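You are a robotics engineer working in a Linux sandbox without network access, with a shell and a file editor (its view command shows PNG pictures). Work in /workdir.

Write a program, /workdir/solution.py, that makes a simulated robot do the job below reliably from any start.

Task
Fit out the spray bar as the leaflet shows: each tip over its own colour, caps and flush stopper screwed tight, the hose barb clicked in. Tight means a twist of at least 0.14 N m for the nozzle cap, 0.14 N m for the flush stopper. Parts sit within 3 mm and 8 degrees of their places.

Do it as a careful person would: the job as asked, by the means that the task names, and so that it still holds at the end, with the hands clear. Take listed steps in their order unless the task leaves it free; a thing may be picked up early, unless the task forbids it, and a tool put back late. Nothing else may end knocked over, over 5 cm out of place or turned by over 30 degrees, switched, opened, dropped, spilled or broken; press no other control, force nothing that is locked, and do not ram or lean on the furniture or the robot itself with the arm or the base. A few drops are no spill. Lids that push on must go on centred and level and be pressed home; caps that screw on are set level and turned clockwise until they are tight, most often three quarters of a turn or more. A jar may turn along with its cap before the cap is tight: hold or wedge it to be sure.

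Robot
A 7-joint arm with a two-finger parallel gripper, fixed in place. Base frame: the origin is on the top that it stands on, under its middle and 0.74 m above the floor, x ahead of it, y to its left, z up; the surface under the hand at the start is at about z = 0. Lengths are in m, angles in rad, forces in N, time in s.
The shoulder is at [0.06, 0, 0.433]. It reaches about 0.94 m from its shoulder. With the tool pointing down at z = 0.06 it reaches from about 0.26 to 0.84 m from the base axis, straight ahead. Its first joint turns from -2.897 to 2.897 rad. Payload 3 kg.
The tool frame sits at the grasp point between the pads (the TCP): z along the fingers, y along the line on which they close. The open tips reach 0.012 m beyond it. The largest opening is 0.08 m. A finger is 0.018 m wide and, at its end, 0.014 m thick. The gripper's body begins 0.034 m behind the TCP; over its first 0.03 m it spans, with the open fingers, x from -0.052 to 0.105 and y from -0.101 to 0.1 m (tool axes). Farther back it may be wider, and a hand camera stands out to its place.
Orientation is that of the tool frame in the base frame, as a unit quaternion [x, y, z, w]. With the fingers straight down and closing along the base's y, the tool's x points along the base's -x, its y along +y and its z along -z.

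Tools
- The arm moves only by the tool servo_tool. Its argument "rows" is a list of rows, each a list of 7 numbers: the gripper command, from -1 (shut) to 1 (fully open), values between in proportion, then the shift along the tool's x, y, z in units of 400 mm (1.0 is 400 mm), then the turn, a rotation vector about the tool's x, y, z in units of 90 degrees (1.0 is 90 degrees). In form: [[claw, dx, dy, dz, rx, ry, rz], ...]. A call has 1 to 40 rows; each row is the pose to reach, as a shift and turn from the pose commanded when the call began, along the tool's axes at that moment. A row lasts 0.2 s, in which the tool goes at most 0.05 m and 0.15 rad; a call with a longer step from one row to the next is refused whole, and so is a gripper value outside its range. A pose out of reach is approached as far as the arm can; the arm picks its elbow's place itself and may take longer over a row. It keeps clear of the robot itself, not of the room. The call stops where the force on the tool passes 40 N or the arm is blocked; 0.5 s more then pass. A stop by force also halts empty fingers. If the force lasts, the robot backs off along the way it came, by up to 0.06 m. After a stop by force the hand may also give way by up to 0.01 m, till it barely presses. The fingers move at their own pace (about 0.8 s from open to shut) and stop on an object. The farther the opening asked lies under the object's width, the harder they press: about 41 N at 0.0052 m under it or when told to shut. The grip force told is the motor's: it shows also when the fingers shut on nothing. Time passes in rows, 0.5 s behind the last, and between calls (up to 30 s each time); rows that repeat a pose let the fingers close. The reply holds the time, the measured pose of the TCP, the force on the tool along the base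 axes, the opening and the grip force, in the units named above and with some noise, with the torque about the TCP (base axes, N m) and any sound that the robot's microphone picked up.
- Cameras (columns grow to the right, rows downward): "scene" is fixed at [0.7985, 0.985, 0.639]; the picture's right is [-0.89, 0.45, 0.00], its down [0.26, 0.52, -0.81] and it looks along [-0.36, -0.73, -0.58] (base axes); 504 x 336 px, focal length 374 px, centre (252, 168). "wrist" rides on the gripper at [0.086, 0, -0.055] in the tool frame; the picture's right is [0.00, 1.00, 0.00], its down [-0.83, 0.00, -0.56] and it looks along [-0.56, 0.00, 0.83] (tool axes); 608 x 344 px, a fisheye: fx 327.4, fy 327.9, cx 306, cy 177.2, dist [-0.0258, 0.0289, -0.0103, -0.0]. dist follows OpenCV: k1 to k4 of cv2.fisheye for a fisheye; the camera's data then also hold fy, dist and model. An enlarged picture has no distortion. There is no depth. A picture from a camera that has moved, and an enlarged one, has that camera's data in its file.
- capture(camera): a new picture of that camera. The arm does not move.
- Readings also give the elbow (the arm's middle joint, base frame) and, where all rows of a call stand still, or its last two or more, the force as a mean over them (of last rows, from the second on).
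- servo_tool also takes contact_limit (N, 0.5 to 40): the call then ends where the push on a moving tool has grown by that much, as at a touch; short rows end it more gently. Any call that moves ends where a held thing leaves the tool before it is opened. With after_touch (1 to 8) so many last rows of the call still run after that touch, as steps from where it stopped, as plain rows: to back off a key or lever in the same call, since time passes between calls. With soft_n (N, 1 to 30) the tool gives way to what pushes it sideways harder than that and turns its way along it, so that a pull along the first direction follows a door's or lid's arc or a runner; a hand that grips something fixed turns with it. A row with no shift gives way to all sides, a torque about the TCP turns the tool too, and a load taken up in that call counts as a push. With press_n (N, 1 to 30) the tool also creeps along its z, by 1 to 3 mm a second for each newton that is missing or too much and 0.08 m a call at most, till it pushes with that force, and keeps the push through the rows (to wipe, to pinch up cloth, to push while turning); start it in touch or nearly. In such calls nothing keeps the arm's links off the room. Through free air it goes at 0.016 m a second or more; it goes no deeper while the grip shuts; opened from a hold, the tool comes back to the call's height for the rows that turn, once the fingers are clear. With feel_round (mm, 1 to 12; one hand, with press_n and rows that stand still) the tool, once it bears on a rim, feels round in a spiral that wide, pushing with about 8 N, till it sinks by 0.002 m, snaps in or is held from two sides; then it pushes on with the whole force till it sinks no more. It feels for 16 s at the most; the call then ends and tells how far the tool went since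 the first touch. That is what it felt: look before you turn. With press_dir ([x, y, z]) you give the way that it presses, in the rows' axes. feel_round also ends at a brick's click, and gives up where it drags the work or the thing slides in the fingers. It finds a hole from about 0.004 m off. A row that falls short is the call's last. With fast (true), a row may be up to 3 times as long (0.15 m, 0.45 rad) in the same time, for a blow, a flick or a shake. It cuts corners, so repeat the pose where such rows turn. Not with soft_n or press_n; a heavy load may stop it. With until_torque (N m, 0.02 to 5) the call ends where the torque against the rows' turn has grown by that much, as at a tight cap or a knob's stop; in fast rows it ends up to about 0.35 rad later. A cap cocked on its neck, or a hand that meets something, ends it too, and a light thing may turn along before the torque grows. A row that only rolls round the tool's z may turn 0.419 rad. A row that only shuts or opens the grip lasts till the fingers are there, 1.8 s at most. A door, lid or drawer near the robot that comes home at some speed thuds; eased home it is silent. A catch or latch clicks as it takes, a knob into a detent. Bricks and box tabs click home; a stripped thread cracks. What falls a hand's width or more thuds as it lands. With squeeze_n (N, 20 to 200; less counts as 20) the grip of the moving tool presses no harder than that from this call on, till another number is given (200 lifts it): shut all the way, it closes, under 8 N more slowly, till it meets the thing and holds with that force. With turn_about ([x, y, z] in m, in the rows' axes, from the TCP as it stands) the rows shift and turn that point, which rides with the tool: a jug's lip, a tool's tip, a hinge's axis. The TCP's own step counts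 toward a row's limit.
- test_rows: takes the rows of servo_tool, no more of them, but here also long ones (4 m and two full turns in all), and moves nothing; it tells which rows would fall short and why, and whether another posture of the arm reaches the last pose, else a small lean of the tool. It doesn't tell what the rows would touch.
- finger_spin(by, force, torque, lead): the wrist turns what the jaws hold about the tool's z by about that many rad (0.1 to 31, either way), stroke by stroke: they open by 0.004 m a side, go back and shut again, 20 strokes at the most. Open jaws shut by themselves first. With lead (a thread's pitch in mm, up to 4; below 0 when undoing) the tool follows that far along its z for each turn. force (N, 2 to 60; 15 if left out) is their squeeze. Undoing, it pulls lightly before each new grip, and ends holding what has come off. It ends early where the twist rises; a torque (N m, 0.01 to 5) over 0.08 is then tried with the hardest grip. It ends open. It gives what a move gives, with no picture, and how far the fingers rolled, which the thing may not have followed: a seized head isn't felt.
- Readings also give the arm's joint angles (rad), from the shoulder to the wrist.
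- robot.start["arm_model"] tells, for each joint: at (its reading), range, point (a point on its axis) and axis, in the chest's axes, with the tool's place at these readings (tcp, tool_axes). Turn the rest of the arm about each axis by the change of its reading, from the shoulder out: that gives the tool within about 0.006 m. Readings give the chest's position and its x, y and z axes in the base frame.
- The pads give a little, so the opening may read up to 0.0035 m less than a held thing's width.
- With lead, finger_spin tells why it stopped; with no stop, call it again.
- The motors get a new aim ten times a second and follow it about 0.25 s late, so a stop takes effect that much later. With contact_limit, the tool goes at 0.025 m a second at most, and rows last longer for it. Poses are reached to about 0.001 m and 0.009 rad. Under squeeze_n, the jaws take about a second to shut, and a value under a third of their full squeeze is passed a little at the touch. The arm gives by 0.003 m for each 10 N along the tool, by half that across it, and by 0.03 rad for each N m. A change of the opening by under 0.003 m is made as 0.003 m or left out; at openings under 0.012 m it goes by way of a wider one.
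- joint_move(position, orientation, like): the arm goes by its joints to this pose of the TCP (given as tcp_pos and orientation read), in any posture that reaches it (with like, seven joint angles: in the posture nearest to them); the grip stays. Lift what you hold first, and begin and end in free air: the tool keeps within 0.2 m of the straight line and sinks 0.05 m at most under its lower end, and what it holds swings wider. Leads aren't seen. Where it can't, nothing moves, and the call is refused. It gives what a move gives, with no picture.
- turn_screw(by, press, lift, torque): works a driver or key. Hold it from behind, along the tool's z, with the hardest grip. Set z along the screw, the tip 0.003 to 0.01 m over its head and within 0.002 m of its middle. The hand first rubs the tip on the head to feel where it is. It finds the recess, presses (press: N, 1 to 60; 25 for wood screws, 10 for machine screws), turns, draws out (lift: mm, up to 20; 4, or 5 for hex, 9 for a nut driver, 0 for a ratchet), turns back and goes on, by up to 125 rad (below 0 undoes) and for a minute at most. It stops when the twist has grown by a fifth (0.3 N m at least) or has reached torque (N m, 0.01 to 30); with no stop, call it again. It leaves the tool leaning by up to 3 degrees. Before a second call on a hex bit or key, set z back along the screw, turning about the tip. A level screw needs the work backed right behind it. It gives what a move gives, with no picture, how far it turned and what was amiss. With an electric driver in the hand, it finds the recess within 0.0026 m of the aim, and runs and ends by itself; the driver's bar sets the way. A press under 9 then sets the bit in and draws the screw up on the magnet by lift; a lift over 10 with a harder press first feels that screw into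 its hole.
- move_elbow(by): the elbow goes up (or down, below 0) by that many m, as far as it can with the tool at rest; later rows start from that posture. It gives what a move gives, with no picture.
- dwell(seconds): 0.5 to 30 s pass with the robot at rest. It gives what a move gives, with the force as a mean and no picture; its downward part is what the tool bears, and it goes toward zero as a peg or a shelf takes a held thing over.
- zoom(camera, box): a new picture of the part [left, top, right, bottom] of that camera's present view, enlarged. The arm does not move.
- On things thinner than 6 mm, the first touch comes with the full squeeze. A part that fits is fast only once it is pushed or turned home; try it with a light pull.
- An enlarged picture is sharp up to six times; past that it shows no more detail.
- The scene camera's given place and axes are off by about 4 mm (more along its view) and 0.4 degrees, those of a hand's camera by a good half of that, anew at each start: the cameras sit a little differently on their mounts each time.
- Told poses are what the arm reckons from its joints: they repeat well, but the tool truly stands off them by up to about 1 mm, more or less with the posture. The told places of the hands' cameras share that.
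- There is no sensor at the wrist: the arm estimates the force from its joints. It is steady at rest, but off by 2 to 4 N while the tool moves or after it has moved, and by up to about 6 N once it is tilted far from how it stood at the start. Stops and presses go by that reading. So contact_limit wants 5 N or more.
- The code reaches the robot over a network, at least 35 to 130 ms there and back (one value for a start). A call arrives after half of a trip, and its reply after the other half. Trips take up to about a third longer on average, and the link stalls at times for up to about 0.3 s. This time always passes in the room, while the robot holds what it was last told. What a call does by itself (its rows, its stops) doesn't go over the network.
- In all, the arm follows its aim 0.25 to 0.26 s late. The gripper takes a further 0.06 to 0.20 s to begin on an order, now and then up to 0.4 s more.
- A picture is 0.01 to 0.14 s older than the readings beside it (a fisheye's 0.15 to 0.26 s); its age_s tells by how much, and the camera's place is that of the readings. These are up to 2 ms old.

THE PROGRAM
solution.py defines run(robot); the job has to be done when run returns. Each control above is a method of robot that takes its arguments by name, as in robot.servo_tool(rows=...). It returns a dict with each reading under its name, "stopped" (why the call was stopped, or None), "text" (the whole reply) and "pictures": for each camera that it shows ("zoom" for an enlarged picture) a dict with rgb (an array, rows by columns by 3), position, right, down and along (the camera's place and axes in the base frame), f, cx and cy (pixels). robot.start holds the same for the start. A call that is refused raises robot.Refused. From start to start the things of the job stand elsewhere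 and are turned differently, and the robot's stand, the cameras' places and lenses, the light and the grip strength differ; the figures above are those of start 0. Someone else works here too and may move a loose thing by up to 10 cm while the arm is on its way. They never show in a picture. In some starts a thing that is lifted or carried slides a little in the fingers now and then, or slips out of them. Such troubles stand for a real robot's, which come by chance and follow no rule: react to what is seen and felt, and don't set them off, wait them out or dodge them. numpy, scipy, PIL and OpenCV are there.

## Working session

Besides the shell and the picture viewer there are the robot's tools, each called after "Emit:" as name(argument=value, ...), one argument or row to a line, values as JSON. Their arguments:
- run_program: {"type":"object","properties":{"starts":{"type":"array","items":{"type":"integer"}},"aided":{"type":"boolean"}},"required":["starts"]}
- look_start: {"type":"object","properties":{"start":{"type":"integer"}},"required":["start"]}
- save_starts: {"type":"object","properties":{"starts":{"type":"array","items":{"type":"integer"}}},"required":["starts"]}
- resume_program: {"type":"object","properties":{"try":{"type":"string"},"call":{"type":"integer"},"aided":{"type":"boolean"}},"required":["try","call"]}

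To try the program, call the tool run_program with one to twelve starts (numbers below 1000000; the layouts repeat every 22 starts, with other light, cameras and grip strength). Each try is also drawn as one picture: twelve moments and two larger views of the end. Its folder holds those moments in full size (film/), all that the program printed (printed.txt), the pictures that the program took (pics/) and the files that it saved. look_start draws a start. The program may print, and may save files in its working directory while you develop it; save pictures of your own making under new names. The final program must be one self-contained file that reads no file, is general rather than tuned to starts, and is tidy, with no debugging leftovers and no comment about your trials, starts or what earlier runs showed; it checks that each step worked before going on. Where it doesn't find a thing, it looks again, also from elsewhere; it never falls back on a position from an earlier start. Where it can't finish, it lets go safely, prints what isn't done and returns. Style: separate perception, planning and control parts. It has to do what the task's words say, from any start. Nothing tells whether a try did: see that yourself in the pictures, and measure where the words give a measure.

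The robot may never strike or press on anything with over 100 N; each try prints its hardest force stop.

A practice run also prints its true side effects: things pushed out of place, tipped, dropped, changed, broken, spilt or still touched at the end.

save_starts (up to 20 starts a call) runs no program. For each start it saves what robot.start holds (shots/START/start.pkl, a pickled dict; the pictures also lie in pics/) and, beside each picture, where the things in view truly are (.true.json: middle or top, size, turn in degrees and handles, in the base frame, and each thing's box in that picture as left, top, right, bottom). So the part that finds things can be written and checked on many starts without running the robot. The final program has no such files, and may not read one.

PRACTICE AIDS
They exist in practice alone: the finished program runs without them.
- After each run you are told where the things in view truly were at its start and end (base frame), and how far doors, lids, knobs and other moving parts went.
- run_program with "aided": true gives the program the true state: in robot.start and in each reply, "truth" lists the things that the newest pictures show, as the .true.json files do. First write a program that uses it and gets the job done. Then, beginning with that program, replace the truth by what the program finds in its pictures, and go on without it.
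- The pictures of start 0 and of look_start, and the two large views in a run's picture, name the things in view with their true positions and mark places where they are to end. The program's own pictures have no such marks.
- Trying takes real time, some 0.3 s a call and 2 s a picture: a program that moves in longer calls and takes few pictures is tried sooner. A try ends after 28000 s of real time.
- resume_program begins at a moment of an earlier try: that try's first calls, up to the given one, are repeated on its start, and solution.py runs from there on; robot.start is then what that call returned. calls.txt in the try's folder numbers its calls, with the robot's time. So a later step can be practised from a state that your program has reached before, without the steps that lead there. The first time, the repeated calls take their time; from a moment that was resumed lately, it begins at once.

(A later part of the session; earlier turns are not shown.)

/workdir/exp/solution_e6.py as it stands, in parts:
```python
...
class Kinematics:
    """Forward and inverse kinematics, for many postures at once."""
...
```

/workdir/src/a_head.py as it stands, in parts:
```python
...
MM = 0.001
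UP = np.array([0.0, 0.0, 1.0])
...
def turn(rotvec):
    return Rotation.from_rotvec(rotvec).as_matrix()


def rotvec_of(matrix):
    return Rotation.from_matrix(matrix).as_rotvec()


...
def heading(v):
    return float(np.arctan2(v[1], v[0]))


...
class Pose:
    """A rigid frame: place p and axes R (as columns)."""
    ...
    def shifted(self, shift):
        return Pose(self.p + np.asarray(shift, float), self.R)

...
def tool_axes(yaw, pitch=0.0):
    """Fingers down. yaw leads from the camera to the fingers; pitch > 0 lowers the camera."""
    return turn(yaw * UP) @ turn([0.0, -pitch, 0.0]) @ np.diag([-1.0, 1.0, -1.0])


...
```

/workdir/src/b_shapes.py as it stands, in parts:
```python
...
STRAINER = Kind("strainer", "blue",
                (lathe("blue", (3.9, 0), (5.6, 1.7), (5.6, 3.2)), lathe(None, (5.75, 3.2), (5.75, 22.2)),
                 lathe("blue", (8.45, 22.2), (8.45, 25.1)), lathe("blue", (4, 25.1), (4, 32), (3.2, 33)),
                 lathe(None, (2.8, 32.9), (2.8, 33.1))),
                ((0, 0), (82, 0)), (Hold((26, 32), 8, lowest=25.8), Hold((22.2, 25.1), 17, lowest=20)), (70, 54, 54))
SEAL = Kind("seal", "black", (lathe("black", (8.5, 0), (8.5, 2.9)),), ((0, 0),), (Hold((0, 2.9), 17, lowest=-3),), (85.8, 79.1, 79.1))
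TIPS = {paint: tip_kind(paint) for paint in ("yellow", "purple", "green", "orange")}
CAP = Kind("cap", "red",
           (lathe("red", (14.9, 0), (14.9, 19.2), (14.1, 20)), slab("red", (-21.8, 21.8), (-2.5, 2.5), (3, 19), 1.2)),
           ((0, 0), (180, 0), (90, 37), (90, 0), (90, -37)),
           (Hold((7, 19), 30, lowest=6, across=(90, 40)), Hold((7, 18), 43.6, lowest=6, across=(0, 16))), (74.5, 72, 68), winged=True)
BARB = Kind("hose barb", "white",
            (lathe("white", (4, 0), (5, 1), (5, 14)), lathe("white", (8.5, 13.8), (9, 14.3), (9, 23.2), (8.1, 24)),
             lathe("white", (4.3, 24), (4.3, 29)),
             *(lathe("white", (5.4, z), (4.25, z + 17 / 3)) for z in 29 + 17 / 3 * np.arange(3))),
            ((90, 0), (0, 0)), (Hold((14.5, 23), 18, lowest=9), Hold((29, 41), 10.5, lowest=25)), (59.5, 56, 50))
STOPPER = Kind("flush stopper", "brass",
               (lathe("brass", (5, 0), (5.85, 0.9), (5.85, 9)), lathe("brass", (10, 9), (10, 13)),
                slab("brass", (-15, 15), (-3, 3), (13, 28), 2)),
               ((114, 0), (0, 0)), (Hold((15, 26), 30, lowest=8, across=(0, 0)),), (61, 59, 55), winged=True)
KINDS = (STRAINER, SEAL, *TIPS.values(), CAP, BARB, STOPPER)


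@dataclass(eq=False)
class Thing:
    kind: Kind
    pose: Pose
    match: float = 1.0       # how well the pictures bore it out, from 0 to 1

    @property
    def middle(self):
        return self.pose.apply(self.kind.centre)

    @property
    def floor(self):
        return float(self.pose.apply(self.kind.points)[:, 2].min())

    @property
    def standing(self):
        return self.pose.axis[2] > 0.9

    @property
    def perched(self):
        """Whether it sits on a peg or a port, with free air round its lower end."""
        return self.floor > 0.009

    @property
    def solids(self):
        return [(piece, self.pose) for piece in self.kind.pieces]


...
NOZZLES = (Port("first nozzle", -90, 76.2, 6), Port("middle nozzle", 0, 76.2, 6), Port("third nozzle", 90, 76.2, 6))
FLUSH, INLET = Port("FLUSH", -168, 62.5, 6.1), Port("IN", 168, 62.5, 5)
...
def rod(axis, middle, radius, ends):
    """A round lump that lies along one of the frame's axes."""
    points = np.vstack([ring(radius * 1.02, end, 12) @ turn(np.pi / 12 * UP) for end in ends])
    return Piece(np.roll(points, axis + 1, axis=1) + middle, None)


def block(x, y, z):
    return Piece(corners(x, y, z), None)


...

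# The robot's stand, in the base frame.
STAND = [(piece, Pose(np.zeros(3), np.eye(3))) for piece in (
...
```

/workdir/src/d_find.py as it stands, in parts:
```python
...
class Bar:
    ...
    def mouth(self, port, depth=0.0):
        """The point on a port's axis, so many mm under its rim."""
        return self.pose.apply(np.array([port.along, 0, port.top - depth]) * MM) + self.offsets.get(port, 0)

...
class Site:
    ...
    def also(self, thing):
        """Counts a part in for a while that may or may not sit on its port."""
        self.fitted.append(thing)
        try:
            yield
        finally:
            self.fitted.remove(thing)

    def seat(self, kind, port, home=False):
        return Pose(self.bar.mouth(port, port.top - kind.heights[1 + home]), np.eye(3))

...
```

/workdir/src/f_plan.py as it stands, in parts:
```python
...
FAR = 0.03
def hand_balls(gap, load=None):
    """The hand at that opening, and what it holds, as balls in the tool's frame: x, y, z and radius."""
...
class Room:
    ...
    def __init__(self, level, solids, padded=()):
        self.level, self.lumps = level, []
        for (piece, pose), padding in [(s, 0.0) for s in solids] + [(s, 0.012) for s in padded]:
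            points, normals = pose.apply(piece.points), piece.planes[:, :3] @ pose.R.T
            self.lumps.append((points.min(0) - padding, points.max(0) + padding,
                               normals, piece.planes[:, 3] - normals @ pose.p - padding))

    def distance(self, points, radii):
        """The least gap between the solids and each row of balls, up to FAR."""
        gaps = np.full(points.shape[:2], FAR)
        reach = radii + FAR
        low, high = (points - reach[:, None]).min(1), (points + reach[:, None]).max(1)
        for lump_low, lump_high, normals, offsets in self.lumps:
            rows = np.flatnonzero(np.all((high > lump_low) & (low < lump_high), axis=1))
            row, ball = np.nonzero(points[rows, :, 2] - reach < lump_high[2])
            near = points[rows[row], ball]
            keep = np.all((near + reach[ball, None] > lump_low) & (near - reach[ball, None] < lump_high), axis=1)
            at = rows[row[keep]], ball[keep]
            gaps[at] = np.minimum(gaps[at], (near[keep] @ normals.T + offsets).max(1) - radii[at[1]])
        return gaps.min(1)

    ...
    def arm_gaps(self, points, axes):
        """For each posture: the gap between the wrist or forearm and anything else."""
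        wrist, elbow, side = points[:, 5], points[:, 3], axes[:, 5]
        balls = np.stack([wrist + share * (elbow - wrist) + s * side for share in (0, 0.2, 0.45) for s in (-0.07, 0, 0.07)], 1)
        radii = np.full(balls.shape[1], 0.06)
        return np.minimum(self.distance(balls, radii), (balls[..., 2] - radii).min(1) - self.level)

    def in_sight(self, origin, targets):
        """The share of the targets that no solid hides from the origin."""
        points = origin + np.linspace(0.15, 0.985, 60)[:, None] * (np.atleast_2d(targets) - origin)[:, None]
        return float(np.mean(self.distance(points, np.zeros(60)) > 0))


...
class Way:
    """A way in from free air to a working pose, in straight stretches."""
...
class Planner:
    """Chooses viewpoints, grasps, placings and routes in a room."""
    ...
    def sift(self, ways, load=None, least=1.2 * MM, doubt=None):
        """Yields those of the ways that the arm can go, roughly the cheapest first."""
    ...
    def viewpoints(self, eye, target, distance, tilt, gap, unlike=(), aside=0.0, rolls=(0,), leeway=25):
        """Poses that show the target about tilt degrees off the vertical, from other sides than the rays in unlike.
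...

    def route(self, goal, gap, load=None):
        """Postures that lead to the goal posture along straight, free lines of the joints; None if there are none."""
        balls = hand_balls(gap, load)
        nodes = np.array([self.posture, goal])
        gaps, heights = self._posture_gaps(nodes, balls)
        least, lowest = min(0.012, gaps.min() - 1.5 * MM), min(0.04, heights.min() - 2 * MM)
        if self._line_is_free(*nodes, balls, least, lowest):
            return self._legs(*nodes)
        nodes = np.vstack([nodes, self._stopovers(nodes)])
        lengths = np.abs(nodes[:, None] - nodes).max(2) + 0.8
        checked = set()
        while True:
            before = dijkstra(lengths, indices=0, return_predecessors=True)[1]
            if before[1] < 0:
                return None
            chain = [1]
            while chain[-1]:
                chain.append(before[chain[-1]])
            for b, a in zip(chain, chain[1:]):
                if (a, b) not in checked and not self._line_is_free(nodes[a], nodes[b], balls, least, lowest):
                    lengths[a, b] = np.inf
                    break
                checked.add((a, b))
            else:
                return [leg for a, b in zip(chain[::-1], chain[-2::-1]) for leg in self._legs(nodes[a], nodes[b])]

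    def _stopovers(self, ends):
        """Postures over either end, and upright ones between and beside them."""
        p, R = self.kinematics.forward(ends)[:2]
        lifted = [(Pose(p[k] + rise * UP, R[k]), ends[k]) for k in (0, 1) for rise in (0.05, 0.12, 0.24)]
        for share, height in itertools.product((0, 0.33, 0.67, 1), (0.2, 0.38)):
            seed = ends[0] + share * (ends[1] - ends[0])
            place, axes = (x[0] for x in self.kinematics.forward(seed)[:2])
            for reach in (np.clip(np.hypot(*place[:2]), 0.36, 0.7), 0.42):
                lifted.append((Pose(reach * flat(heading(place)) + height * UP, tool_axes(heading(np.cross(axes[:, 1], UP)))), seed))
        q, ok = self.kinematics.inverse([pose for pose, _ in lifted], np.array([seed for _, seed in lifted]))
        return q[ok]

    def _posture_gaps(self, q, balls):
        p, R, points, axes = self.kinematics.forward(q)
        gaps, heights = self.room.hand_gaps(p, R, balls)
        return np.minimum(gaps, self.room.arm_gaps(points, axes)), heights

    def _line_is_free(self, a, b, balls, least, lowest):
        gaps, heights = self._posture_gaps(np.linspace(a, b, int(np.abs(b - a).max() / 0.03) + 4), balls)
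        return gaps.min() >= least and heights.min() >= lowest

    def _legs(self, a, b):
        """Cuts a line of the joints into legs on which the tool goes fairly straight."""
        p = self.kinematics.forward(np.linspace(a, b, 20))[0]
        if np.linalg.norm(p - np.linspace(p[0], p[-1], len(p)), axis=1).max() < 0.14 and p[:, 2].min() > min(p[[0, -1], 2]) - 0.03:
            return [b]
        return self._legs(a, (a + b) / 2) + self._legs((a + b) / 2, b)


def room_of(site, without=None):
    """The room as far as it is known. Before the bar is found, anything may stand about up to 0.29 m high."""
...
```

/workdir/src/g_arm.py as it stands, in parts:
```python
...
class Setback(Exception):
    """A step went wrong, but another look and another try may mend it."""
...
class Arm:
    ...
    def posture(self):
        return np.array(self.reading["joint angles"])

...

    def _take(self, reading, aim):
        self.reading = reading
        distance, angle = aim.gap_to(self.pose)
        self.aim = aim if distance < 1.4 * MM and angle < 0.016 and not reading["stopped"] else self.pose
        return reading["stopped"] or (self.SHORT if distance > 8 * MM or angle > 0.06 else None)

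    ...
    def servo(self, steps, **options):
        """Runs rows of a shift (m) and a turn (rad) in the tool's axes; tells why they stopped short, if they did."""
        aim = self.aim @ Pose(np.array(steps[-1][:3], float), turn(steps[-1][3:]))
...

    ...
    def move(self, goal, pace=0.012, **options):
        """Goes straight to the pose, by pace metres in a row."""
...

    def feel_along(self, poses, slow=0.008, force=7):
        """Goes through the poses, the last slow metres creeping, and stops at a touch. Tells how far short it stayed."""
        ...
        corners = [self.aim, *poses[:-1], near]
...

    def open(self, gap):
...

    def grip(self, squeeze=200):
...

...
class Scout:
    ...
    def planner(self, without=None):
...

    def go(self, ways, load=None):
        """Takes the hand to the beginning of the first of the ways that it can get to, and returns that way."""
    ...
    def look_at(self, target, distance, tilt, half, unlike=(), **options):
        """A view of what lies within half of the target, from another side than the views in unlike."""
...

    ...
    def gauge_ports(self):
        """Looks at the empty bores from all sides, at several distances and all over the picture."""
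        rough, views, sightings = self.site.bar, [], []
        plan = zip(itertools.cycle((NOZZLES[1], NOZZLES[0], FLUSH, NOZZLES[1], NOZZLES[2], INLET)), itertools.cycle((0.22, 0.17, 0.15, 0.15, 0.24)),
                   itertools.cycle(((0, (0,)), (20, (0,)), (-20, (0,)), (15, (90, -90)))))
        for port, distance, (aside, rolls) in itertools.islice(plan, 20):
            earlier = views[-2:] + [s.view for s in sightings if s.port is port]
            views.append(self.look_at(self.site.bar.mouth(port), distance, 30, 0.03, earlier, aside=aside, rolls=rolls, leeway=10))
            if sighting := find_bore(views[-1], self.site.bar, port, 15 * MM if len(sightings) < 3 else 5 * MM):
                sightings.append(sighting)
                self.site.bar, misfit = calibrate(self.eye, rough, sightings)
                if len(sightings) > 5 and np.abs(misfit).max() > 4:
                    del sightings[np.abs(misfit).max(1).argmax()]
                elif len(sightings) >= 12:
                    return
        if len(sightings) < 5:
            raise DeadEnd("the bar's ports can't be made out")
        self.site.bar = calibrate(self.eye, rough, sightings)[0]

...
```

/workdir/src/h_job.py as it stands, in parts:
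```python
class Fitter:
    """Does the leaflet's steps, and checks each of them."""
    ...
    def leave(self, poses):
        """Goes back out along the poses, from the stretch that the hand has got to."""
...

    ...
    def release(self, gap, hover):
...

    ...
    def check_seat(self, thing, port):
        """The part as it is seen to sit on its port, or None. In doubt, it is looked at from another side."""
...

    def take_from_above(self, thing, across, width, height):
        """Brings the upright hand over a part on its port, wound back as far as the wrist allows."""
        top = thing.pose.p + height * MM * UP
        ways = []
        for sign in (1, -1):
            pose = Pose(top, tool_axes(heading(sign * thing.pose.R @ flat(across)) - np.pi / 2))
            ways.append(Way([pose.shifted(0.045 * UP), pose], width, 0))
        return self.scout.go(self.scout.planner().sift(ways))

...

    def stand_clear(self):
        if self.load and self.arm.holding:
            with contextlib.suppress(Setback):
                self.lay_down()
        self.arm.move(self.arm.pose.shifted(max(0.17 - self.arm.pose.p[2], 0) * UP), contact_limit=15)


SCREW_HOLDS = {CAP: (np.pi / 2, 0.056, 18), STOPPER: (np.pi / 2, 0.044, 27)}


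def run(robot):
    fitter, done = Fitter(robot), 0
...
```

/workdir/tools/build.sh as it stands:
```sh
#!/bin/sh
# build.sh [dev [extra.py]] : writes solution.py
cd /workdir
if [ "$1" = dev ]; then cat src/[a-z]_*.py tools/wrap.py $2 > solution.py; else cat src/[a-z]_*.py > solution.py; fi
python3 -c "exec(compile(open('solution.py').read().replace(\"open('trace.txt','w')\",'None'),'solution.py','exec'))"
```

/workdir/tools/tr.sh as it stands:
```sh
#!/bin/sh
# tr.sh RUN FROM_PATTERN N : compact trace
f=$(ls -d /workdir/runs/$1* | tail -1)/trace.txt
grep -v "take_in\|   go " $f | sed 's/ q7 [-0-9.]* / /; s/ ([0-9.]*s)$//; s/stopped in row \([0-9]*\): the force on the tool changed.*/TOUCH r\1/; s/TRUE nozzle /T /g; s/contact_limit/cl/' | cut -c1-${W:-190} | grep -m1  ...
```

```bash
cd /workdir && export PYTHONPATH=$PYTHONPATH:. && cat > /tmp/e.py <<'E'
from tools.ed import sub
sub('b_shapes.py',
('# The robot\'s stand, in',None),'''# The robot's stand in the base frame, and the berth that the hand has to give its body.
STAND = [(piece, Pose(np.zeros(3), np.eye(3))) for piece in (
    block((-200, 157), (-137, 227), (64, 107)), rod(2, (0, 0, 0), 125, (0, 240)),
    rod(2, (60, 0, 0), 70, (240, 500)), rod(2, (-150, 170, 0), 40, (100, 1200)))]
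BERTH = (rod(2, (60, 0, 0), 98, (100, 500)), Pose(np.zeros(3), np.eye(3)))
''',
'(59.5, 56, 50))','(58.5, 49, 48))')
sub('f_plan.py',
'''        for (piece, pose), padding in [(s, 0.0) for s in solids] + [(s, 0.012) for s in padded]:''',
'''        for (piece, pose), padding in [(s, 0.0) for s in (BERTH, *solids)] + [(s, 0.012) for s in padded]:''',
'''    def distance(self, points, radii):
        """The least gap between the solids and each row of balls, up to FAR."""''','''    def distance(self, points, radii, berth=True):
        """The least gap between the solids and each row of balls, up to FAR."""''',
'normals, offsets in self.lumps:','normals, offsets in self.lumps[0 if berth else 1:]:',
'np.minimum(self.distance(balls, radii), (balls','np.minimum(self.distance(balls, radii, berth=False), (balls',
'np.mean(self.distance(points, np.zeros(60)) > 0)','np.mean(self.distance(points, np.zeros(60), berth=False) > 0)',
('    def route(self','    def _stopovers('),'''    def route(self, goal, gap, load=None):
        """Postures that lead to the goal posture along straight, free lines of the joints; None if there are none."""
        balls, ends = hand_balls(gap, load), np.array([self.posture, goal])
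        end_gaps, end_heights = self._posture_gaps(ends, balls)

        def free(postures):
            away = np.abs(postures[:, None] - ends).max(2)
            gaps, heights = self._posture_gaps(postures, balls)
            return ((gaps >= np.minimum(0.012, (end_gaps - 1.5 * MM + 0.03 * away).min(1)))
                    & (heights >= np.minimum(0.04, (end_heights - 2 * MM + 0.03 * away).min(1))))

        nodes, known = ends, {}
        for more in (lambda: ends[:0], lambda: self._stopovers(ends), lambda: self._detours(ends)):
            more = more()
            nodes = np.vstack([nodes, more[free(more)] if len(more) else more])
            if chain := self._search(nodes, free, known):
                return [leg for a, b in zip(chain, chain[1:]) for leg in self._legs(nodes[a], nodes[b])]
        return None

    def _search(self, nodes, free, known):
        """The shortest chain of free lines from the first node to the second. Lines are tested only as needed."""
        lengths = np.abs(nodes[:, None] - nodes).max(2) + 0.8
        while len(known) < 150:
            for (a, b), passable in known.items():
                lengths[a, b] = lengths[a, b] if passable else np.inf
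            before = dijkstra(lengths, indices=0, return_predecessors=True)[1]
            if before[1] < 0:
                break
            chain = [1]
            while chain[0]:
                chain.insert(0, before[chain[0]])
            for a, b in zip(chain, chain[1:]):
                if (a, b) not in known:
                    known[a, b] = free(np.linspace(nodes[a], nodes[b], int((lengths[a, b] - 0.8) / 0.03) + 4)).all()
                if not known[a, b]:
                    break
            else:
                return chain
        return None

    def _detours(self, ends):
        """Postures strewn about the ends and between them."""
        chance = np.random.default_rng(0)
        shares = np.clip(chance.uniform(-0.5, 1.5, (120, 1)), 0, 1)
        postures = ends[0] + shares * (ends[1] - ends[0]) + chance.normal([0, -0.2, 0, -0.2, 0, 0, 0], 0.3, (120, 7))
        return np.clip(postures, self.kinematics.low + 0.1, self.kinematics.high - 0.1)

''',
('    def _line_is_free(','    def _legs('),'')
sub('g_arm.py',
'''            views.append(self.look_at(self.site.bar.mouth(port), distance, 30, 0.03, earlier, aside=aside, rolls=rolls, leeway=10))
''','''            try:
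                views.append(self.look_at(self.site.bar.mouth(port), distance, 30, 0.03, earlier, aside=aside, rolls=rolls, leeway=10))
            except Setback:
                continue
''',
'''    def _take(self''','''    @property
    def heard(self):
        return "heard:" in self.reading["text"]

    def _take(self''')
sub('h_job.py',
('    def take_from_above(','    def stand_clear('),'''    def take_from_above(self, thing):
        """Lowers the upright, open hand round a part on its port. Returns the way that it came."""
        height, opening = UPRIGHT_HOLDS[thing.kind]
        yaws = heading(thing.pose.R[:, 0]) + np.radians(np.arange(0, 360, 180 if thing.kind.winged else 30))
        poses = [Pose(thing.pose.p + height * MM * UP, tool_axes(yaw)) for yaw in yaws]
        with self.site.also(thing):
            way = self.scout.go(self.scout.planner().sift([Way([pose.shifted(0.045 * UP), pose], opening * MM, 0) for pose in poses]))
        if self.arm.feel_along(way.poses) > 2 * MM:
            self.leave(way.poses)
            raise Setback("the fingers met something")
        return way

    def screw_down(self, thing, port):
        """Turns a cap or the stopper clockwise, half a turn at a time, till it is tight."""
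        way = self.take_from_above(thing)
        home = self.site.seat(thing.kind, port, home=True)
        pose, turned, tight = way.poses[-1], 0.0, False
        while not tight and turned < 7 * np.pi:
            while self.arm.posture[6] > -0.9:
                self.arm.servo([[0, 0, 0, 0, 0, -angle] for angle in np.linspace(0, np.pi, 10)[1:]])
                pose = pose.turned(np.pi * UP)
            self.arm.move(pose)
            self.arm.grip()
            angle, tight = self.twist(press=turned == 0)
            turned += angle
            self.arm.open(way.gap)
            sunk = min(thing.pose.p[2] - home.p[2], PITCH * turned / (2 * np.pi))
            pose = Pose(way.poses[-1].p - sunk * UP, pose.turned(-angle * UP).R)
        self.arm.move(pose.shifted(0.045 * UP))
        if not tight or not (thing := self.check_seat(Thing(thing.kind, Pose(home.p, turn(-turned * UP) @ thing.pose.R)), port)):
            raise Setback("it doesn't screw down")
        return thing

    def twist(self, press):
        """Turns what the fingers hold by half a turn. Returns the angle turned and whether it has come tight.

        It is tight when the torque ends a turn, and ends the next one again at once.
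        """
        turned, last_stop = 0.0, None
        while turned < np.pi - 0.05 or last_stop is not None:
            before, rest = self.arm.pose.R, np.pi - turned if last_stop is None else 0.6
            angles = np.linspace(0, rest, int(rest / (0.2 if last_stop is None else 0.05)) + 2)[1:]
            stopped = self.arm.servo([[0, 0, angle / (2 * np.pi) * PITCH, 0, 0, angle] for angle in angles], until_torque=0.35,
                                     **({"press_n": 5} if press else {}))
            turned += (-rotvec_of(self.arm.pose.R @ before.T)[2] + 1) % (2 * np.pi) - 1
            if stopped and "torque" not in stopped:
                break
            if stopped and last_stop is not None:
                return last_stop, True
            last_stop = turned if stopped else None
        return turned, False

    def press_home(self, thing, port):
        """Pushes the barb straight down till it clicks and withstands a light pull."""
        way = self.take_from_above(thing)
        self.arm.grip()
        for force in (30, 34, 38):
            self.arm.move(way.poses[-1].shifted(-0.02 * UP), 0.8 * MM, contact_limit=force)
            clicked = self.arm.heard
            self.arm.move(way.poses[-1].shifted(-MM * UP), 2 * MM)
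            if clicked := clicked or self.arm.move(way.poses[-1].shifted(6 * MM * UP), 0.7 * MM, contact_limit=8):
                break
        self.release(way.gap, way.poses[0])
        if not clicked or not (thing := self.check_seat(Thing(BARB, self.site.seat(BARB, port, home=True)), port)):
            raise Setback("it doesn't click home")
        return thing

''',
'SCREW_HOLDS = {CAP: (np.pi / 2, 0.056, 18), STOPPER: (np.pi / 2, 0.044, 27)}\n\n\n','')
sub('b_shapes.py','KINDS = (STRAINER, SEAL, *TIPS.values(), CAP, BARB, STOPPER)\n','''KINDS = (STRAINER, SEAL, *TIPS.values(), CAP, BARB, STOPPER)

# How the upright hand takes a part to drive it home (mm): the TCP's height over its lower end, and the opening.
UPRIGHT_HOLDS = {CAP: (18, 56), STOPPER: (27, 44), BARB: (38, 26)}
PITCH = 2 * MM
''')
E
python3 /tmp/e.py; cat > /tmp/x.py <<'E'
def _steps(self):
    yield from ((STOPPER, FLUSH),(BARB, INLET),(CAP,NOZZLES[1]))
Fitter.steps=_steps; _MAXSET=2
E
tools/build.sh dev /tmp/x.py; cat > /tmp/a.py <<'E'
exec(open('tools/dev.py').read())
G,eye,site,V=load('018_start66')
v=V(12); K=Kinematics(G['start']); q=G['views'][12]['q']
P=Planner(K,room_of(site),q)
ways=P.viewpoints(eye,site.bar.mouth(FLUSH),0.15,30,0.08,[],leeway=10)
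for w in ways[:3]:
    t=time.time(); print(P.route(w.posture,0.08),time.time()-t)
E
python3 /tmp/a.py
```

```text
[array([0.6981, 0.2154, 0.011 , 2.8861, 0.9295, 0.0874, 0.4782])] 0.015117168426513672
[array([0.707 , 0.2241, 0.0315, 2.871 , 1.1223, 0.0719, 0.6633])] 0.01574563980102539
[array([0.6576, 0.2075, 0.0146, 2.9022, 0.6998, 0.0922, 0.3213])] 0.014015674591064453
```

Emit:
run_program(
  starts=[66,70,71],
  aided=true,
)

```text
start 66: the program ran to its end; ended at 344 s after 168 calls; force stops 0; side effects: none; picture: runs/022_start66/film.png
truly, at the start (base frame, m): nozzle strainer middle [0.694, 0.371, 0.017], turned -89.0 degrees; rubber seal middle [0.682, 0.548, 0.017], turned -135.0 degrees; green nozzle tip middle [0.196, -0.02, 0.013], turned 160.0 degrees; nozzle strainer middle [0.632, 0.335, 0.017], turned 43.0 degrees; rubber seal middle [0.647, 0.513, 0.017], turned -135.0 degrees; purple nozzle tip middle [0.368, 0.1, 0.008], turned -150.0 degrees; nozzle strainer middle [0.48, 0.233, 0.017], turned 107.0 degrees; rubber seal middle [0.612, 0.477, 0.017], turned -135.0 degrees; yellow nozzle tip middle [0.41, 0.168, 0.008], turned 42.0 degrees; nozzle cap middle [0.253, -0.091, 0.01], turned 83.0 degrees; nozzle cap middle [0.246, 0.192, 0.01], turned -120.0 degrees; nozzle cap middle [0.427, 0.087, 0.01], turned 28.0 degrees; hose barb middle [0.38, 0.376, 0.009], turned -170.0 degrees; flush stopper middle [0.473, 0.451, 0.008], turned 131.0 degrees; orange nozzle tip middle [0.249, 0.016, 0.019], turned -135.0 degrees; leaflet middle [0.682, 0.124, 0.133], turned -138.0 degrees
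truly, at the end (base frame, m): nozzle strainer middle [0.694, 0.371, 0.017], turned -89.0 degrees; green nozzle tip middle [0.196, -0.02, 0.013], turned 160.0 degrees; nozzle strainer middle [0.632, 0.335, 0.017], turned 43.0 degrees; rubber seal middle [0.647, 0.513, 0.017], turned -135.0 degrees; purple nozzle tip middle [0.368, 0.1, 0.008], turned -150.0 degrees; nozzle strainer middle [0.48, 0.233, 0.017], turned 107.0 degrees; rubber seal middle [0.612, 0.477, 0.017], turned -135.0 degrees; yellow nozzle tip middle [0.41, 0.168, 0.008], turned 42.0 degrees; nozzle cap middle [0.253, -0.091, 0.01], turned 83.0 degrees; nozzle cap middle [0.246, 0.192, 0.01], turned -120.0 degrees; nozzle cap middle [0.427, 0.087, 0.01], turned 28.0 degrees; hose barb middle [0.38, 0.376, 0.009], turned -170.0 degrees; flush stopper middle [0.316, 0.153, 0.067], turned 165.0 degrees; orange nozzle tip middle [0.249, 0.016, 0.019], turned -135.0 degrees
flush stopper, FLUSH: it doesn't screw down
Not done: no flush stopper can be found
real 404 s views 53

start 70: the program ran to its end; ended at 418 s after 218 calls; force stops 0; side effects: none; picture: runs/022_start70/film.png
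truly, at the start (base frame, m): nozzle strainer middle [0.636, 0.569, 0.017], turned -58.0 degrees; rubber seal middle [0.718, 0.442, 0.017], turned -135.0 degrees; green nozzle tip middle [0.4, -0.096, 0.008], turned -54.0 degrees; nozzle strainer middle [0.513, 0.326, 0.017], turned 29.0 degrees; rubber seal middle [0.682, 0.407, 0.017], turned -135.0 degrees; nozzle strainer middle [0.432, 0.264, 0.017], turned 174.0 degrees; rubber seal middle [0.647, 0.371, 0.017], turned -135.0 degrees; yellow nozzle tip middle [0.526, -0.024, 0.008], turned -100.0 degrees; nozzle cap middle [0.261, 0.204, 0.01], turned 90.0 degrees; nozzle cap middle [0.38, 0.025, 0.01], turned 38.0 degrees; nozzle cap middle [0.448, -0.013, 0.01], turned 48.0 degrees; hose barb middle [0.86, 0.233, 0.009], turned 116.0 degrees; flush stopper middle [0.614, 0.153, 0.008], turned -70.0 degrees; leaflet middle [0.733, -0.062, 0.133], turned -136.0 degrees; orange nozzle tip middle [0.284, -0.091, 0.019], turned -135.0 degrees; measuring jug middle [0.389, -0.488, 0.073], turned -152.0 degrees
truly, at the end (base frame, m): nozzle strainer middle [0.636, 0.569, 0.017], turned -58.0 degrees; rubber seal middle [0.718, 0.442, 0.017], turned -135.0 degrees; nozzle strainer middle [0.513, 0.326, 0.017], turned 29.0 degrees; rubber seal middle [0.682, 0.407, 0.017], turned -135.0 degrees; purple nozzle tip middle [0.211, -0.199, 0.008], turned -100.0 degrees; nozzle strainer middle [0.432, 0.264, 0.017], turned 174.0 degrees; rubber seal middle [0.647, 0.371, 0.017], turned -135.0 degrees; yellow nozzle tip middle [0.526, -0.024, 0.008], turned -100.0 degrees; nozzle cap middle [0.261, 0.204, 0.01], turned 90.0 degrees; nozzle cap middle [0.38, 0.025, 0.01], turned 38.0 degrees; nozzle cap middle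 [0.47, 0.166, 0.078], turned 89.0 degrees; hose barb middle [0.589, 0.285, 0.071], turned 105.0 degrees; flush stopper middle [0.351, 0.047, 0.067], turned -180.0 degrees; leaflet middle [0.733, -0.062, 0.133], turned -136.0 degrees; orange nozzle tip middle [0.284, -0.091, 0.019], turned -135.0 degrees
flush stopper, FLUSH: done
hose barb, IN: done
cap, middle nozzle: done
real 472 s views 47

start 71: the program ran to its end; ended at 293 s after 139 calls; force stops 1, the hardest at 40 N; side effects: none; picture: runs/022_start71/film.png
truly, at the start (base frame, m): nozzle strainer middle [0.416, 0.452, 0.017], turned -64.0 degrees; rubber seal middle [0.682, 0.548, 0.017], turned -135.0 degrees; green nozzle tip middle [0.287, 0.277, 0.008], turned -111.0 degrees; nozzle strainer middle [0.523, 0.61, 0.017], turned -57.0 degrees; rubber seal middle [0.647, 0.513, 0.017], turned -135.0 degrees; purple nozzle tip middle [0.365, 0.062, 0.008], turned -9.0 degrees; nozzle strainer middle [0.687, 0.259, 0.017], turned -59.0 degrees; rubber seal middle [0.612, 0.477, 0.017], turned -135.0 degrees; yellow nozzle tip middle [0.35, 0.31, 0.008], turned -21.0 degrees; nozzle cap middle [0.468, 0.103, 0.01], turned -123.0 degrees; nozzle cap middle [0.334, -0.021, 0.01], turned 146.0 degrees; nozzle cap middle [0.26, 0.125, 0.01], turned -126.0 degrees; hose barb middle [0.699, 0.424, 0.009], turned -54.0 degrees; flush stopper middle [0.447, 0.402, 0.008], turned -57.0 degrees; leaflet middle [0.666, 0.029, 0.133], turned -137.0 degrees; orange nozzle tip middle [0.249, 0.016, 0.019], turned -135.0 degrees
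truly, at the end (base frame, m): nozzle strainer middle [0.416, 0.452, 0.017], turned -64.0 degrees; rubber seal middle [0.682, 0.548, 0.017], turned -135.0 degrees; green nozzle tip middle [0.287, 0.277, 0.008], turned -111.0 degrees; nozzle strainer middle [0.523, 0.61, 0.017], turned -57.0 degrees; rubber seal middle [0.647, 0.513, 0.017], turned -135.0 degrees; purple nozzle tip middle [0.365, 0.062, 0.008], turned -9.0 degrees; nozzle strainer middle [0.687, 0.259, 0.017], turned -59.0 degrees; rubber seal middle [0.612, 0.477, 0.017], turned -135.0 degrees; yellow nozzle tip middle [0.35, 0.31, 0.008], turned -21.0 degrees; nozzle cap middle [0.468, 0.103, 0.01], turned -123.0 degrees; nozzle cap middle [0.334, -0.021, 0.01], turned 146.0 degrees; nozzle cap middle [0.26, 0.125, 0.01], turned -126.0 degrees; hose barb middle [0.699, 0.424, 0.009], turned -54.0 degrees; flush stopper middle [0.316, 0.153, 0.067], turned 165.0 degrees; leaflet middle [0.666, 0.029, 0.133], turned -137.0 degrees
flush stopper, FLUSH: done
hose barb, IN: the fingers met something
hose barb, IN: no free way leads there
hose barb, IN: no free way leads there
Not done: dev abort
real 340 s views 36
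```

```bash
cd /workdir && W=200 tools/tr.sh 022_start66 ">> pick <flush" 78 | grep -v "servo 1  t\|servo 9"; echo; W=220 tools/tr.sh 022_start71 ">> do hose" 34
```

```text
>> pick <flush stopper [473.5 452.7   9.8] fl1.0 tilt114 yaw41 m0.95> generator
     #45 joint 0  t96 [462.4 442.6  84.3] F [0.7, 0.1, -1.1] Mz 0.15 gap 24.2 qerr0.06 
     #47 view 19 TRUE flush stopper [0.473, 0.451, 0.008] tilt114 yaw131.0 z[-0.006, 0.023]
   fit [<view 19>] <flush stopper [473.8 452.3   9.7] fl0.9 tilt114 yaw41 m1.00> moved [ 0.3 -0.4 -0.1]
     #48 servo 20 {'cl': 7} t101 [462.6 442.3  24.4] F [0.3, -0.4, -2.9] Mz 0.12 gap 24.2  
   feel_along [[462.4 442.6  84.4] [462.4 442.6  24.4]] -> 0.0000
     #49 servo 1 {'squeeze_n': 200} t102 [462.6 442.2  24.2] F [0.3, -0.5, -2.8] Mz 0.12 gap 10.4  
     #50 servo 5  t104 [462.2 441.8  84. ] F [-0.5, 0.0, -1.5] Mz 0.07 gap 10.4  
     #51 view 20
   in hand <flush stopper [473.5 451.7  69.4] fl60.6 tilt114 yaw42 m0.99> moved [-0.  -0.2  0.1] [ 0.1  0.1 -1. ]
>> lay_down 
     #52 joint 0  t106 [366.5 480.7  69.6] F [-0.7, -0.5, -0.6] Mz 0.01 gap 10.4 qerr0.08 
     #54 servo 17 {'cl': 7} t110 [366.7 480.9  24.5] F [0.7, 3.0, -1.9] Mz 0.09 gap 10.4  
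   feel_along [[366.7 480.6  69.4] [366.7 480.6  23.9]] -> 0.0000
     #56 servo 5  t113 [366.9 479.9  69.6] F [-1.0, -0.7, -0.1] Mz -0.13 gap 18.2  
     #57 joint 0  t114 [373.7 490.2  95.8] F [0.1, -0.2, -2.7] Mz 0.04 gap 18.2 qerr0.09 
     #58 view 21
     #59 joint 0  t119 [374.2 496.2  95. ] F [0.5, 1.4, -1.1] Mz -0.11 gap 18.2 qerr0.01 
     #60 view 22
   examine <flush stopper [375.2 492.9   9.7] fl0.9 tilt114 yaw56 m1.00> -> <flush stopper [375.3 493.1   9.6] fl0.8 tilt114 yaw56 m0.95>
>> pick <flush stopper [375.3 493.1   9.6] fl0.8 tilt114 yaw56 m0.95> chain
     #62 joint 0  t129 [380.  499.4  76. ] F [1.0, 0.9, -0.4] Mz -0.26 gap 42.4 qerr0.03 
     #64 view 23 TRUE flush stopper [0.375, 0.492, 0.008] tilt114 yaw146.0 z[-0.006, 0.023]
   fit [<view 23>] <flush stopper [375.3 492.8   9.6] fl0.9 tilt114 yaw56 m0.98> moved [ 0.  -0.3  0. ]
     #65 servo 20 {'cl': 7} t134 [379.5 499.5  16.3] F [-1.2, 0.6, 2.8] Mz -0.11 gap 42.4  
   feel_along [[379.6 499.   75.8] [379.6 499.   15.8]] -> 0.0000
     #66 servo 1 {'squeeze_n': 200} t136 [379.6 499.6  16.3] F [-0.3, 3.0, 3.5] Mz -0.09 gap 29.1  
     #67 servo 5  t137 [379.9 498.7  75.5] F [-1.1, 0.8, -1.8] Mz -0.08 gap 29.1  
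     #68 view 24 TRUE flush stopper [0.375, 0.491, 0.068] tilt114 yaw146.0 z[0.053, 0.083]
   in hand <flush stopper [375.4 492.   68.8] fl60.1 tilt114 yaw55 m0.84> moved [ 0.  0. -0.] [ 0.1 -0.1  0.5]
>> put [316.4 154.2  60.1] FLUSH
     #69 joint 0  t141 [347.  311.4 380.3] F [0.1, 0.6, -1.8] Mz 0.06 gap 29.1 qerr0.01 
     #70 joint 0  t147 [314.  145.2 123.4] F [2.1, -0.4, -2.7] Mz 0.73 gap 29.1 qerr0.02 
     #72 view 25 TRUE flush stopper [0.316, 0.154, 0.118] tilt1 yaw165.0 z[0.104, 0.133]
   in hand <flush stopper [316.6 154.3 118.9] fl104.9 tilt0 yaw165 m0.89> moved [0.1 0.  0.1] [-0.1 -0.1 -0.3]
     #73 servo 19 {'cl': 9} t152 [314.2 144.8  76.6] F [1.5, 1.0, -1.6] Mz 0.46 gap 29.1  ['TOUCH r19
   feel_along [[313.8 145.1 123.5] [313.8 145.1  74. ]] 0.0110 9 -> 0.0026
     #75 servo 5  t155 [313.4 144.7 123.9] F [4.0, 0.5, -2.2] Mz 0.65 gap 37.2  
>> check_seat <flush stopper [316.4 154.2  74.1] fl60.1 tilt0 yaw165 m1.00> FLUSH
     #76 view 26
   fit [<view 26>] <flush stopper [316.8 153.6  72.3] fl58.1 tilt1 yaw165 m1.00> moved [ 0.4 -0.6 -1.8]
   sits_right <view 26> <flush stopper [316.4 154.2  74.1] fl60.1 tilt0 yaw165 m1.00> Site -> <flush stopper [316.4 154.2  74.1] fl60.1 tilt0 yaw165 m1.00>
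>> screw_down <flush stopper [316.4 154.2  74.1] fl60.1 tilt0 yaw165 m1.00> FLUSH
     #78 joint 0  t160 [377.6 183.9 379.8] F [-2.3, 1.3, -1.8] Mz -0.05 gap 44.2 qerr0.01 
     #79 joint 0  t162 [316.3 154.1 132.1] F [1.1, 0.8, -0.8] Mz 0.06 gap 44.2 qerr0.03 
     #81 servo 17 {'cl': 7} t166 [316.4 154.5  87.6] F [0.9, 1.9, -0.8] Mz 0.19 gap 44.2  
   feel_along [[316.4 154.2 132.1] [316.4 154.2  87.1]] -> 0.0000
     #84 servo 1 {'squeeze_n': 200} t171 [316.3 154.2  87.3] F [1.4, 0.2, -1.5] Mz 0.04 gap 5.2  
     #85 servo 16 {'until_torque': 0.35, 'press_n': 5} t174 [316.5 154.   86.4] F [0.6, 1.3, 1.7] Mz 0.04 gap 5.2  
   twist  -> [3.1436 False]
     #89 servo 1 {'squeeze_n': 200} t180 [316.7 154.1  84.9] F [0.9, 0.5, 0.6] Mz 0.09 gap 5.2  
     #90 servo 16 {'until_torque': 0.35} t184 [316.2 154.1  84.3] F [-0.3, 0.8, -1.0] Mz 0.1 gap 5.2  
   twist  -> [3.1495 False]
     #94 servo 1 {'squeeze_n': 200} t190 [316.5 154.   84.8] F [1.1, 1.6, -2.2] Mz 0.07 gap 5.2  
     #95 servo 16 {'until_torque': 0.35} t194 [316.4 154.   84.3] F [-1.2, 1.3, -0.7] Mz 0.18 gap 5.2  
   twist  -> [3.1456 False]
     #99 servo 1 {'squeeze_n': 200} t199 [316.2 154.3  84. ] F [2.4, 1.9, -1.4] Mz -0.02 gap 5.2  
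     #100 servo 16 {'until_torque': 0.35} t204 [316.7 154.   83.3] F [-0.1, 4.2, -1.4] Mz 0.24 gap 5.2  
   twist  -> [3.1495 False]
     #104 servo 1 {'squeeze_n': 200} t211 [316.4 154.   82.3] F [-3.3, -2.1, -0.5] Mz -0.03 gap 5.2  

>> do hose barb IN
     #120 joint 0  t242 [694.6 423.2  95.1] F [2.2, -0.4, -0.5] Mz -0.07 gap 44.2 qerr0.03 
     #121 view 29
     #122 joint 0  t247 [699.8 426.9  94.3] F [2.6, -1.7, -0.9] Mz -0.06 gap 44.2 qerr0.08 
     #123 view 30
   examine <hose barb [697.2 424.3   8.7] fl-0.3 tilt90 yaw-144 m0.86> -> <hose barb [698.8 424.5   9. ] fl0.0 tilt90 yaw-144 m0.87>
>> pick <hose barb [698.8 424.5   9. ] fl0.0 tilt90 yaw-144 m0.87> chain
     #124 servo 1  t251 [699.8 426.8  94.2] F [2.5, -1.7, -0.8] Mz -0.07 gap 30.3  
     #125 joint 0  t253 [699.9 425.2  75.5] F [0.8, -0.2, 0.0] Mz -0.09 gap 30.3 qerr0.04 
     #127 view 31 TRUE hose barb [0.699, 0.424, 0.009] tilt90 yaw-54.0 z[-0.002, 0.02]
   fit [<view 31>] <hose barb [697.6 424.1   8.9] fl-0.2 tilt89 yaw-144 m1.00> moved [-1.2 -0.4 -0.1]
     #128 servo 20 {'cl': 7} t258 [698.6 424.6  19.4] F [0.7, -0.8, 1.2] Mz 0.04 gap 30.3  ['stops so far: 1, the hardest at 40 N', 'stopped in row 19: the force on the tool passed its limit at 40 N (the readings are fro
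   feel_along [[698.8 424.9  75.3] [698.8 424.9  15.3]] -> 0.0041
     #129 servo 5  t260 [698.5 424.8  75.3] F [1.7, -1.1, -1.2] Mz 0.01 gap 30.3  ['stops so far: 1, the hardest at 40 N']
  ! pick Setback the fingers met something
>> empty_hand 
     #130 joint 0  t262 [593.8 370.3 200.1] F [1.7, -0.3, -0.7] Mz -0.13 gap 30.3 qerr0.02 ['stops so far: 1, the hardest at 40 N']
     #131 joint 0  t264 [695.8 426.2  95.7] F [0.6, -1.1, -0.1] Mz -0.04 gap 30.3 qerr0.04 ['stops so far: 1, the hardest at 40 N']
     #132 view 32
     #133 joint 0  t269 [700.7 424.4  94.6] F [1.4, -0.9, -1.7] Mz 0.0 gap 30.3 qerr0.04 ['stops so far: 1, the hardest at 40 N']
     #134 view 33
   examine <hose barb [698.8 424.5   9. ] fl0.0 tilt90 yaw-144 m0.87> -> <hose barb [698.4 424.7   8.7] fl-0.3 tilt90 yaw-144 m0.87>
>> pick <hose barb [698.4 424.7   8.7] fl-0.3 tilt90 yaw-144 m0.87> generator
  ! go Setback no free way leads there
  ! pick Setback no free way leads there
>> empty_hand 
     #135 joint 0  t277 [698.5 421.3  95. ] F [1.1, -0.3, -1.2] Mz -0.05 gap 30.3 qerr0.03 ['stops so far: 1, the hardest at 40 N']
     #136 view 34
     #137 joint 0  t284 [695.9 425.1  93.5] F [1.6, -0.9, 0.1] Mz -0.03 gap 30.3 qerr0.06 ['stops so far: 1, the hardest at 40 N']
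     #138 view 35
   examine <hose barb [698.4 424.7   8.7] fl-0.3 tilt90 yaw-144 m0.87> -> <hose barb [698.5 424.2   8.5] fl-0.5 tilt90 yaw-144 m0.89>
>> pick <hose barb [698.5 424.2   8.5] fl-0.5 tilt90 yaw-144 m0.89> generator
  ! go Setback no free way leads there
  ! pick Setback no free way leads there
  ! do DeadEnd dev abort
```

```bash
cd /workdir && W=200 tools/tr.sh 022_start66 "#104 servo" 24 | grep -v "joint"; W=200 tools/tr.sh 022_start70 ">> screw_down <flush" 140 | grep "until_torque\|twist\|fit\|view\|press_home\|'cl': [38]\|heard"; export PYTHONPATH=$PYTHONPATH:.; cat > /tmp/a.py <<'E'
exec(open('tools/dev.py').read())
G,eye,site,V=load('022_start71'); ims=[]
for n in (29,30,31):
    v=V(n); im,w=zoomed(v,np.array([0.699,0.424,0.009]),0.05,400,1.2); ims.append(label(im,str(n)))
G,eye,site,V=load('022_start66')
for n in (27,28,29):
    v=V(n); im,w=zoomed(v,np.array([0.316,0.153,0.067]),0.03,400,1.2); ims.append(label(im,str(n)))
sheet(ims,3)
E
python3 /tmp/a.py
```

```text
     #104 servo 1 {'squeeze_n': 200} t211 [316.4 154.   82.3] F [-3.3, -2.1, -0.5] Mz -0.03 gap 5.2  
     #105 servo 16 {'until_torque': 0.35} t216 [316.4 154.2  81.5] F [-0.6, -3.1, -1.7] Mz 0.16 gap 5.2  
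   twist  -> [3.1396 False]
     #106 servo 1  t218 [316.9 154.9  81.3] F [-0.7, -0.1, -2.3] Mz 0.1 gap 44.2  
     #107 servo 9  t220 [317.4 154.2  81.6] F [1.4, 0.8, -0.2] Mz 0.1 gap 44.2  
     #108 servo 1  t221 [317.  154.5  82.6] F [-0.4, 1.1, -1.0] Mz 0.04 gap 44.2  
     #109 servo 1 {'squeeze_n': 200} t222 [316.9 154.1  82.4] F [-0.6, -0.1, -2.4] Mz 0.04 gap 5.2  
     #110 servo 16 {'until_torque': 0.35} t226 [315.8 154.3  81.7] F [0.0, -1.3, -2.1] Mz 0.19 gap 5.2  ['stopped in row 16: the torque grew by the amount asked; the commanded pose is now the measured
     #111 servo 12 {'until_torque': 0.35} t227 [315.8 154.3  81.8] F [0.3, 0.7, -0.9] Mz 0.42 gap 5.2  ['stopped in row 2: the torque grew by the amount asked; the commanded pose is now the measured o
   twist  -> [3.1212 True]
     #112 servo 1  t229 [315.8 154.3  81.8] F [-0.5, 0.6, -1.6] Mz 0.2 gap 44.2  
     #113 servo 4  t230 [315.9 153.9 127.7] F [0.8, 2.7, -1.8] Mz 0.0 gap 44.2  
>> check_seat <flush stopper [316.4 154.2  70.1] fl56.1 tilt0 yaw165 m1.00> FLUSH
     #114 view 27 TRUE flush stopper [0.316, 0.153, 0.067] tilt0 yaw165.0 z[0.053, 0.081]
   fit [<view 27>] <flush stopper [316.1 154.3  67.3] fl53.2 tilt1 yaw165 m0.99> moved [-0.3  0.1 -2.8]
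   sits_right <view 27> <flush stopper [316.4 154.2  70.1] fl56.1 tilt0 yaw165 m1.00> Site -> None
     #116 view 28 TRUE flush stopper [0.316, 0.153, 0.067] tilt0 yaw165.0 z[0.053, 0.081]
   fit [<view 28>] <flush stopper [316.7 154.2  67.7] fl53.6 tilt1 yaw165 m0.78> moved [ 0.3 -0.1 -2.4]
   sits_right <view 28> <flush stopper [316.4 154.2  70.1] fl56.1 tilt0 yaw165 m1.00> Site -> None
     #118 view 29 TRUE flush stopper [0.316, 0.153, 0.067] tilt0 yaw165.0 z[0.053, 0.081]
   fit [<view 29>] <flush stopper [316.6 154.1  67.9] fl53.9 tilt0 yaw165 m1.00> moved [ 0.2 -0.1 -2.1]
   sits_right <view 29> <flush stopper [316.4 154.2  70.1] fl56.1 tilt0 yaw165 m1.00> Site -> None
     #85 servo 16 {'until_torque': 0.35, 'press_n': 5} t175 [351.4  47.2  84.9] F [-0.3, -0.2, 7.9] Mz 0.11 gap 5.3  
   twist  -> [3.1456 False]
     #90 servo 16 {'until_torque': 0.35} t185 [351.5  47.4  82.3] F [0.7, 0.6, 0.3] Mz 0.05 gap 5.3  
   twist  -> [3.1436 False]
     #95 servo 16 {'until_torque': 0.35} t195 [351.9  47.5  82.8] F [2.3, -0.3, 0.5] Mz 0.1 gap 5.3  
   twist  -> [3.1356 False]
     #100 servo 16 {'until_torque': 0.35} t204 [351.9  47.3  82.1] F [0.1, 0.0, 0.4] Mz 0.04 gap 5.3  
   twist  -> [3.1476 False]
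     #105 servo 16 {'until_torque': 0.35} t213 [351.4  47.4  80.7] F [1.2, -0.8, 0.8] Mz -0.02 gap 5.3  
   twist  -> [3.1436 False]
     #110 servo 16 {'until_torque': 0.35} t223 [351.5  47.3  81.4] F [1.6, -0.3, -0.4] Mz 0.15 gap 5.3  ['stopped in row 16: the torque grew by the amount asked; the commanded pose is now the measured
     #111 servo 12 {'until_torque': 0.35} t224 [351.5  47.3  81.5] F [1.4, -0.8, 0.2] Mz 0.21 gap 5.3  ['stopped in row 2: the torque grew by the amount asked; the commanded pose is now the measured o
   twist  -> [3.1336 True]
     #114 view 27 TRUE flush stopper [0.351, 0.047, 0.067] tilt0 yaw-180.0 z[0.053, 0.081]
   fit [<view 27>] <flush stopper [351.2  47.1  66.4] fl52.3 tilt1 yaw-180 m0.94> moved [-0.4 -0.2 -2.4]
   sits_right <view 27> <flush stopper [351.6  47.3  68.8] fl54.8 tilt0 yaw180 m1.00> Site -> None
     #116 view 28 TRUE flush stopper [0.351, 0.047, 0.067] tilt0 yaw-180.0 z[0.053, 0.081]
   fit [<view 28>] <flush stopper [351.7  47.1  67.3] fl53.1 tilt1 yaw-179 m0.94> moved [ 0.  -0.2 -1.5]
   sits_right <view 28> <flush stopper [351.6  47.3  68.8] fl54.8 tilt0 yaw180 m1.00> Site -> <flush stopper [351.6  47.3  68.8] fl54.8 tilt0 yaw-179 m0.94>
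     #118 view 29
     #120 view 30
     #123 view 31 TRUE hose barb [0.86, 0.233, 0.009] tilt90 yaw116.0 z[0.0, 0.018]
   fit [<view 31>] <hose barb [859.7 233.4  10. ] fl0.8 tilt89 yaw118 m0.80> moved [-0.5  0.7 -0.1]
     #127 view 32
     #136 view 33
     #138 view 34
     #142 view 35 TRUE hose barb [0.41, 0.405, 0.009] tilt90 yaw-140.0 z[-0.002, 0.02]
   fit [<view 35>] <hose barb [410.1 404.6   8.8] fl-0.4 tilt89 yaw130 m0.99> moved [ 0.2 -0.1 -0. ]
     #146 view 36
     #150 view 37
     #154 view 38
   fit [<view 38>] <hose barb [589.1 284.7  72.1] fl49.1 tilt1 yaw31 m1.00> moved [-0.2 -0.1  0.3]
   sits_right <view 38> <hose barb [589.3 284.8  71.8] fl48.8 tilt0 yaw30 m1.00> Site -> <hose barb [589.3 284.8  71.8] fl48.8 tilt0 yaw31 m1.00>
>> press_home <hose barb [589.3 284.8  71.8] fl48.8 tilt0 yaw31 m1.00> IN
     #161 servo 26 {'cl': 30} t322 [589.4 284.9  85.2] F [-1.8, -0.6, 1.1] Mz 0.15 gap 8.0  ['heard: snap', 'TOUCH r17
     #165 view 39 TRUE hose barb [0.589, 0.285, 0.071] tilt0 yaw105.0 z[0.048, 0.094]
   fit [<view 39>] <hose barb [589.3 284.6  71.7] fl48.7 tilt0 yaw0 m1.00> moved [-0.  -0.2  0.9]
   sits_right <view 39> <hose barb [589.3 284.8  70.8] fl47.8 tilt0 yaw0 m1.00> Site -> <hose barb [589.3 284.8  70.8] fl47.8 tilt0 yaw0 m1.00>
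     #167 view 40
     #169 view 41
     #173 view 42 T cap [0.448, -0.013, 0.01] tilt0 yaw48.0 z[0.0, 0.02]
   fit [<view 42>] <cap [448.4 -12.4  11.2] fl1.0 tilt1 yaw48 m0.97> moved [ 1.   0.5 -0.1]
     #177 view 43
     #180 view 44
```

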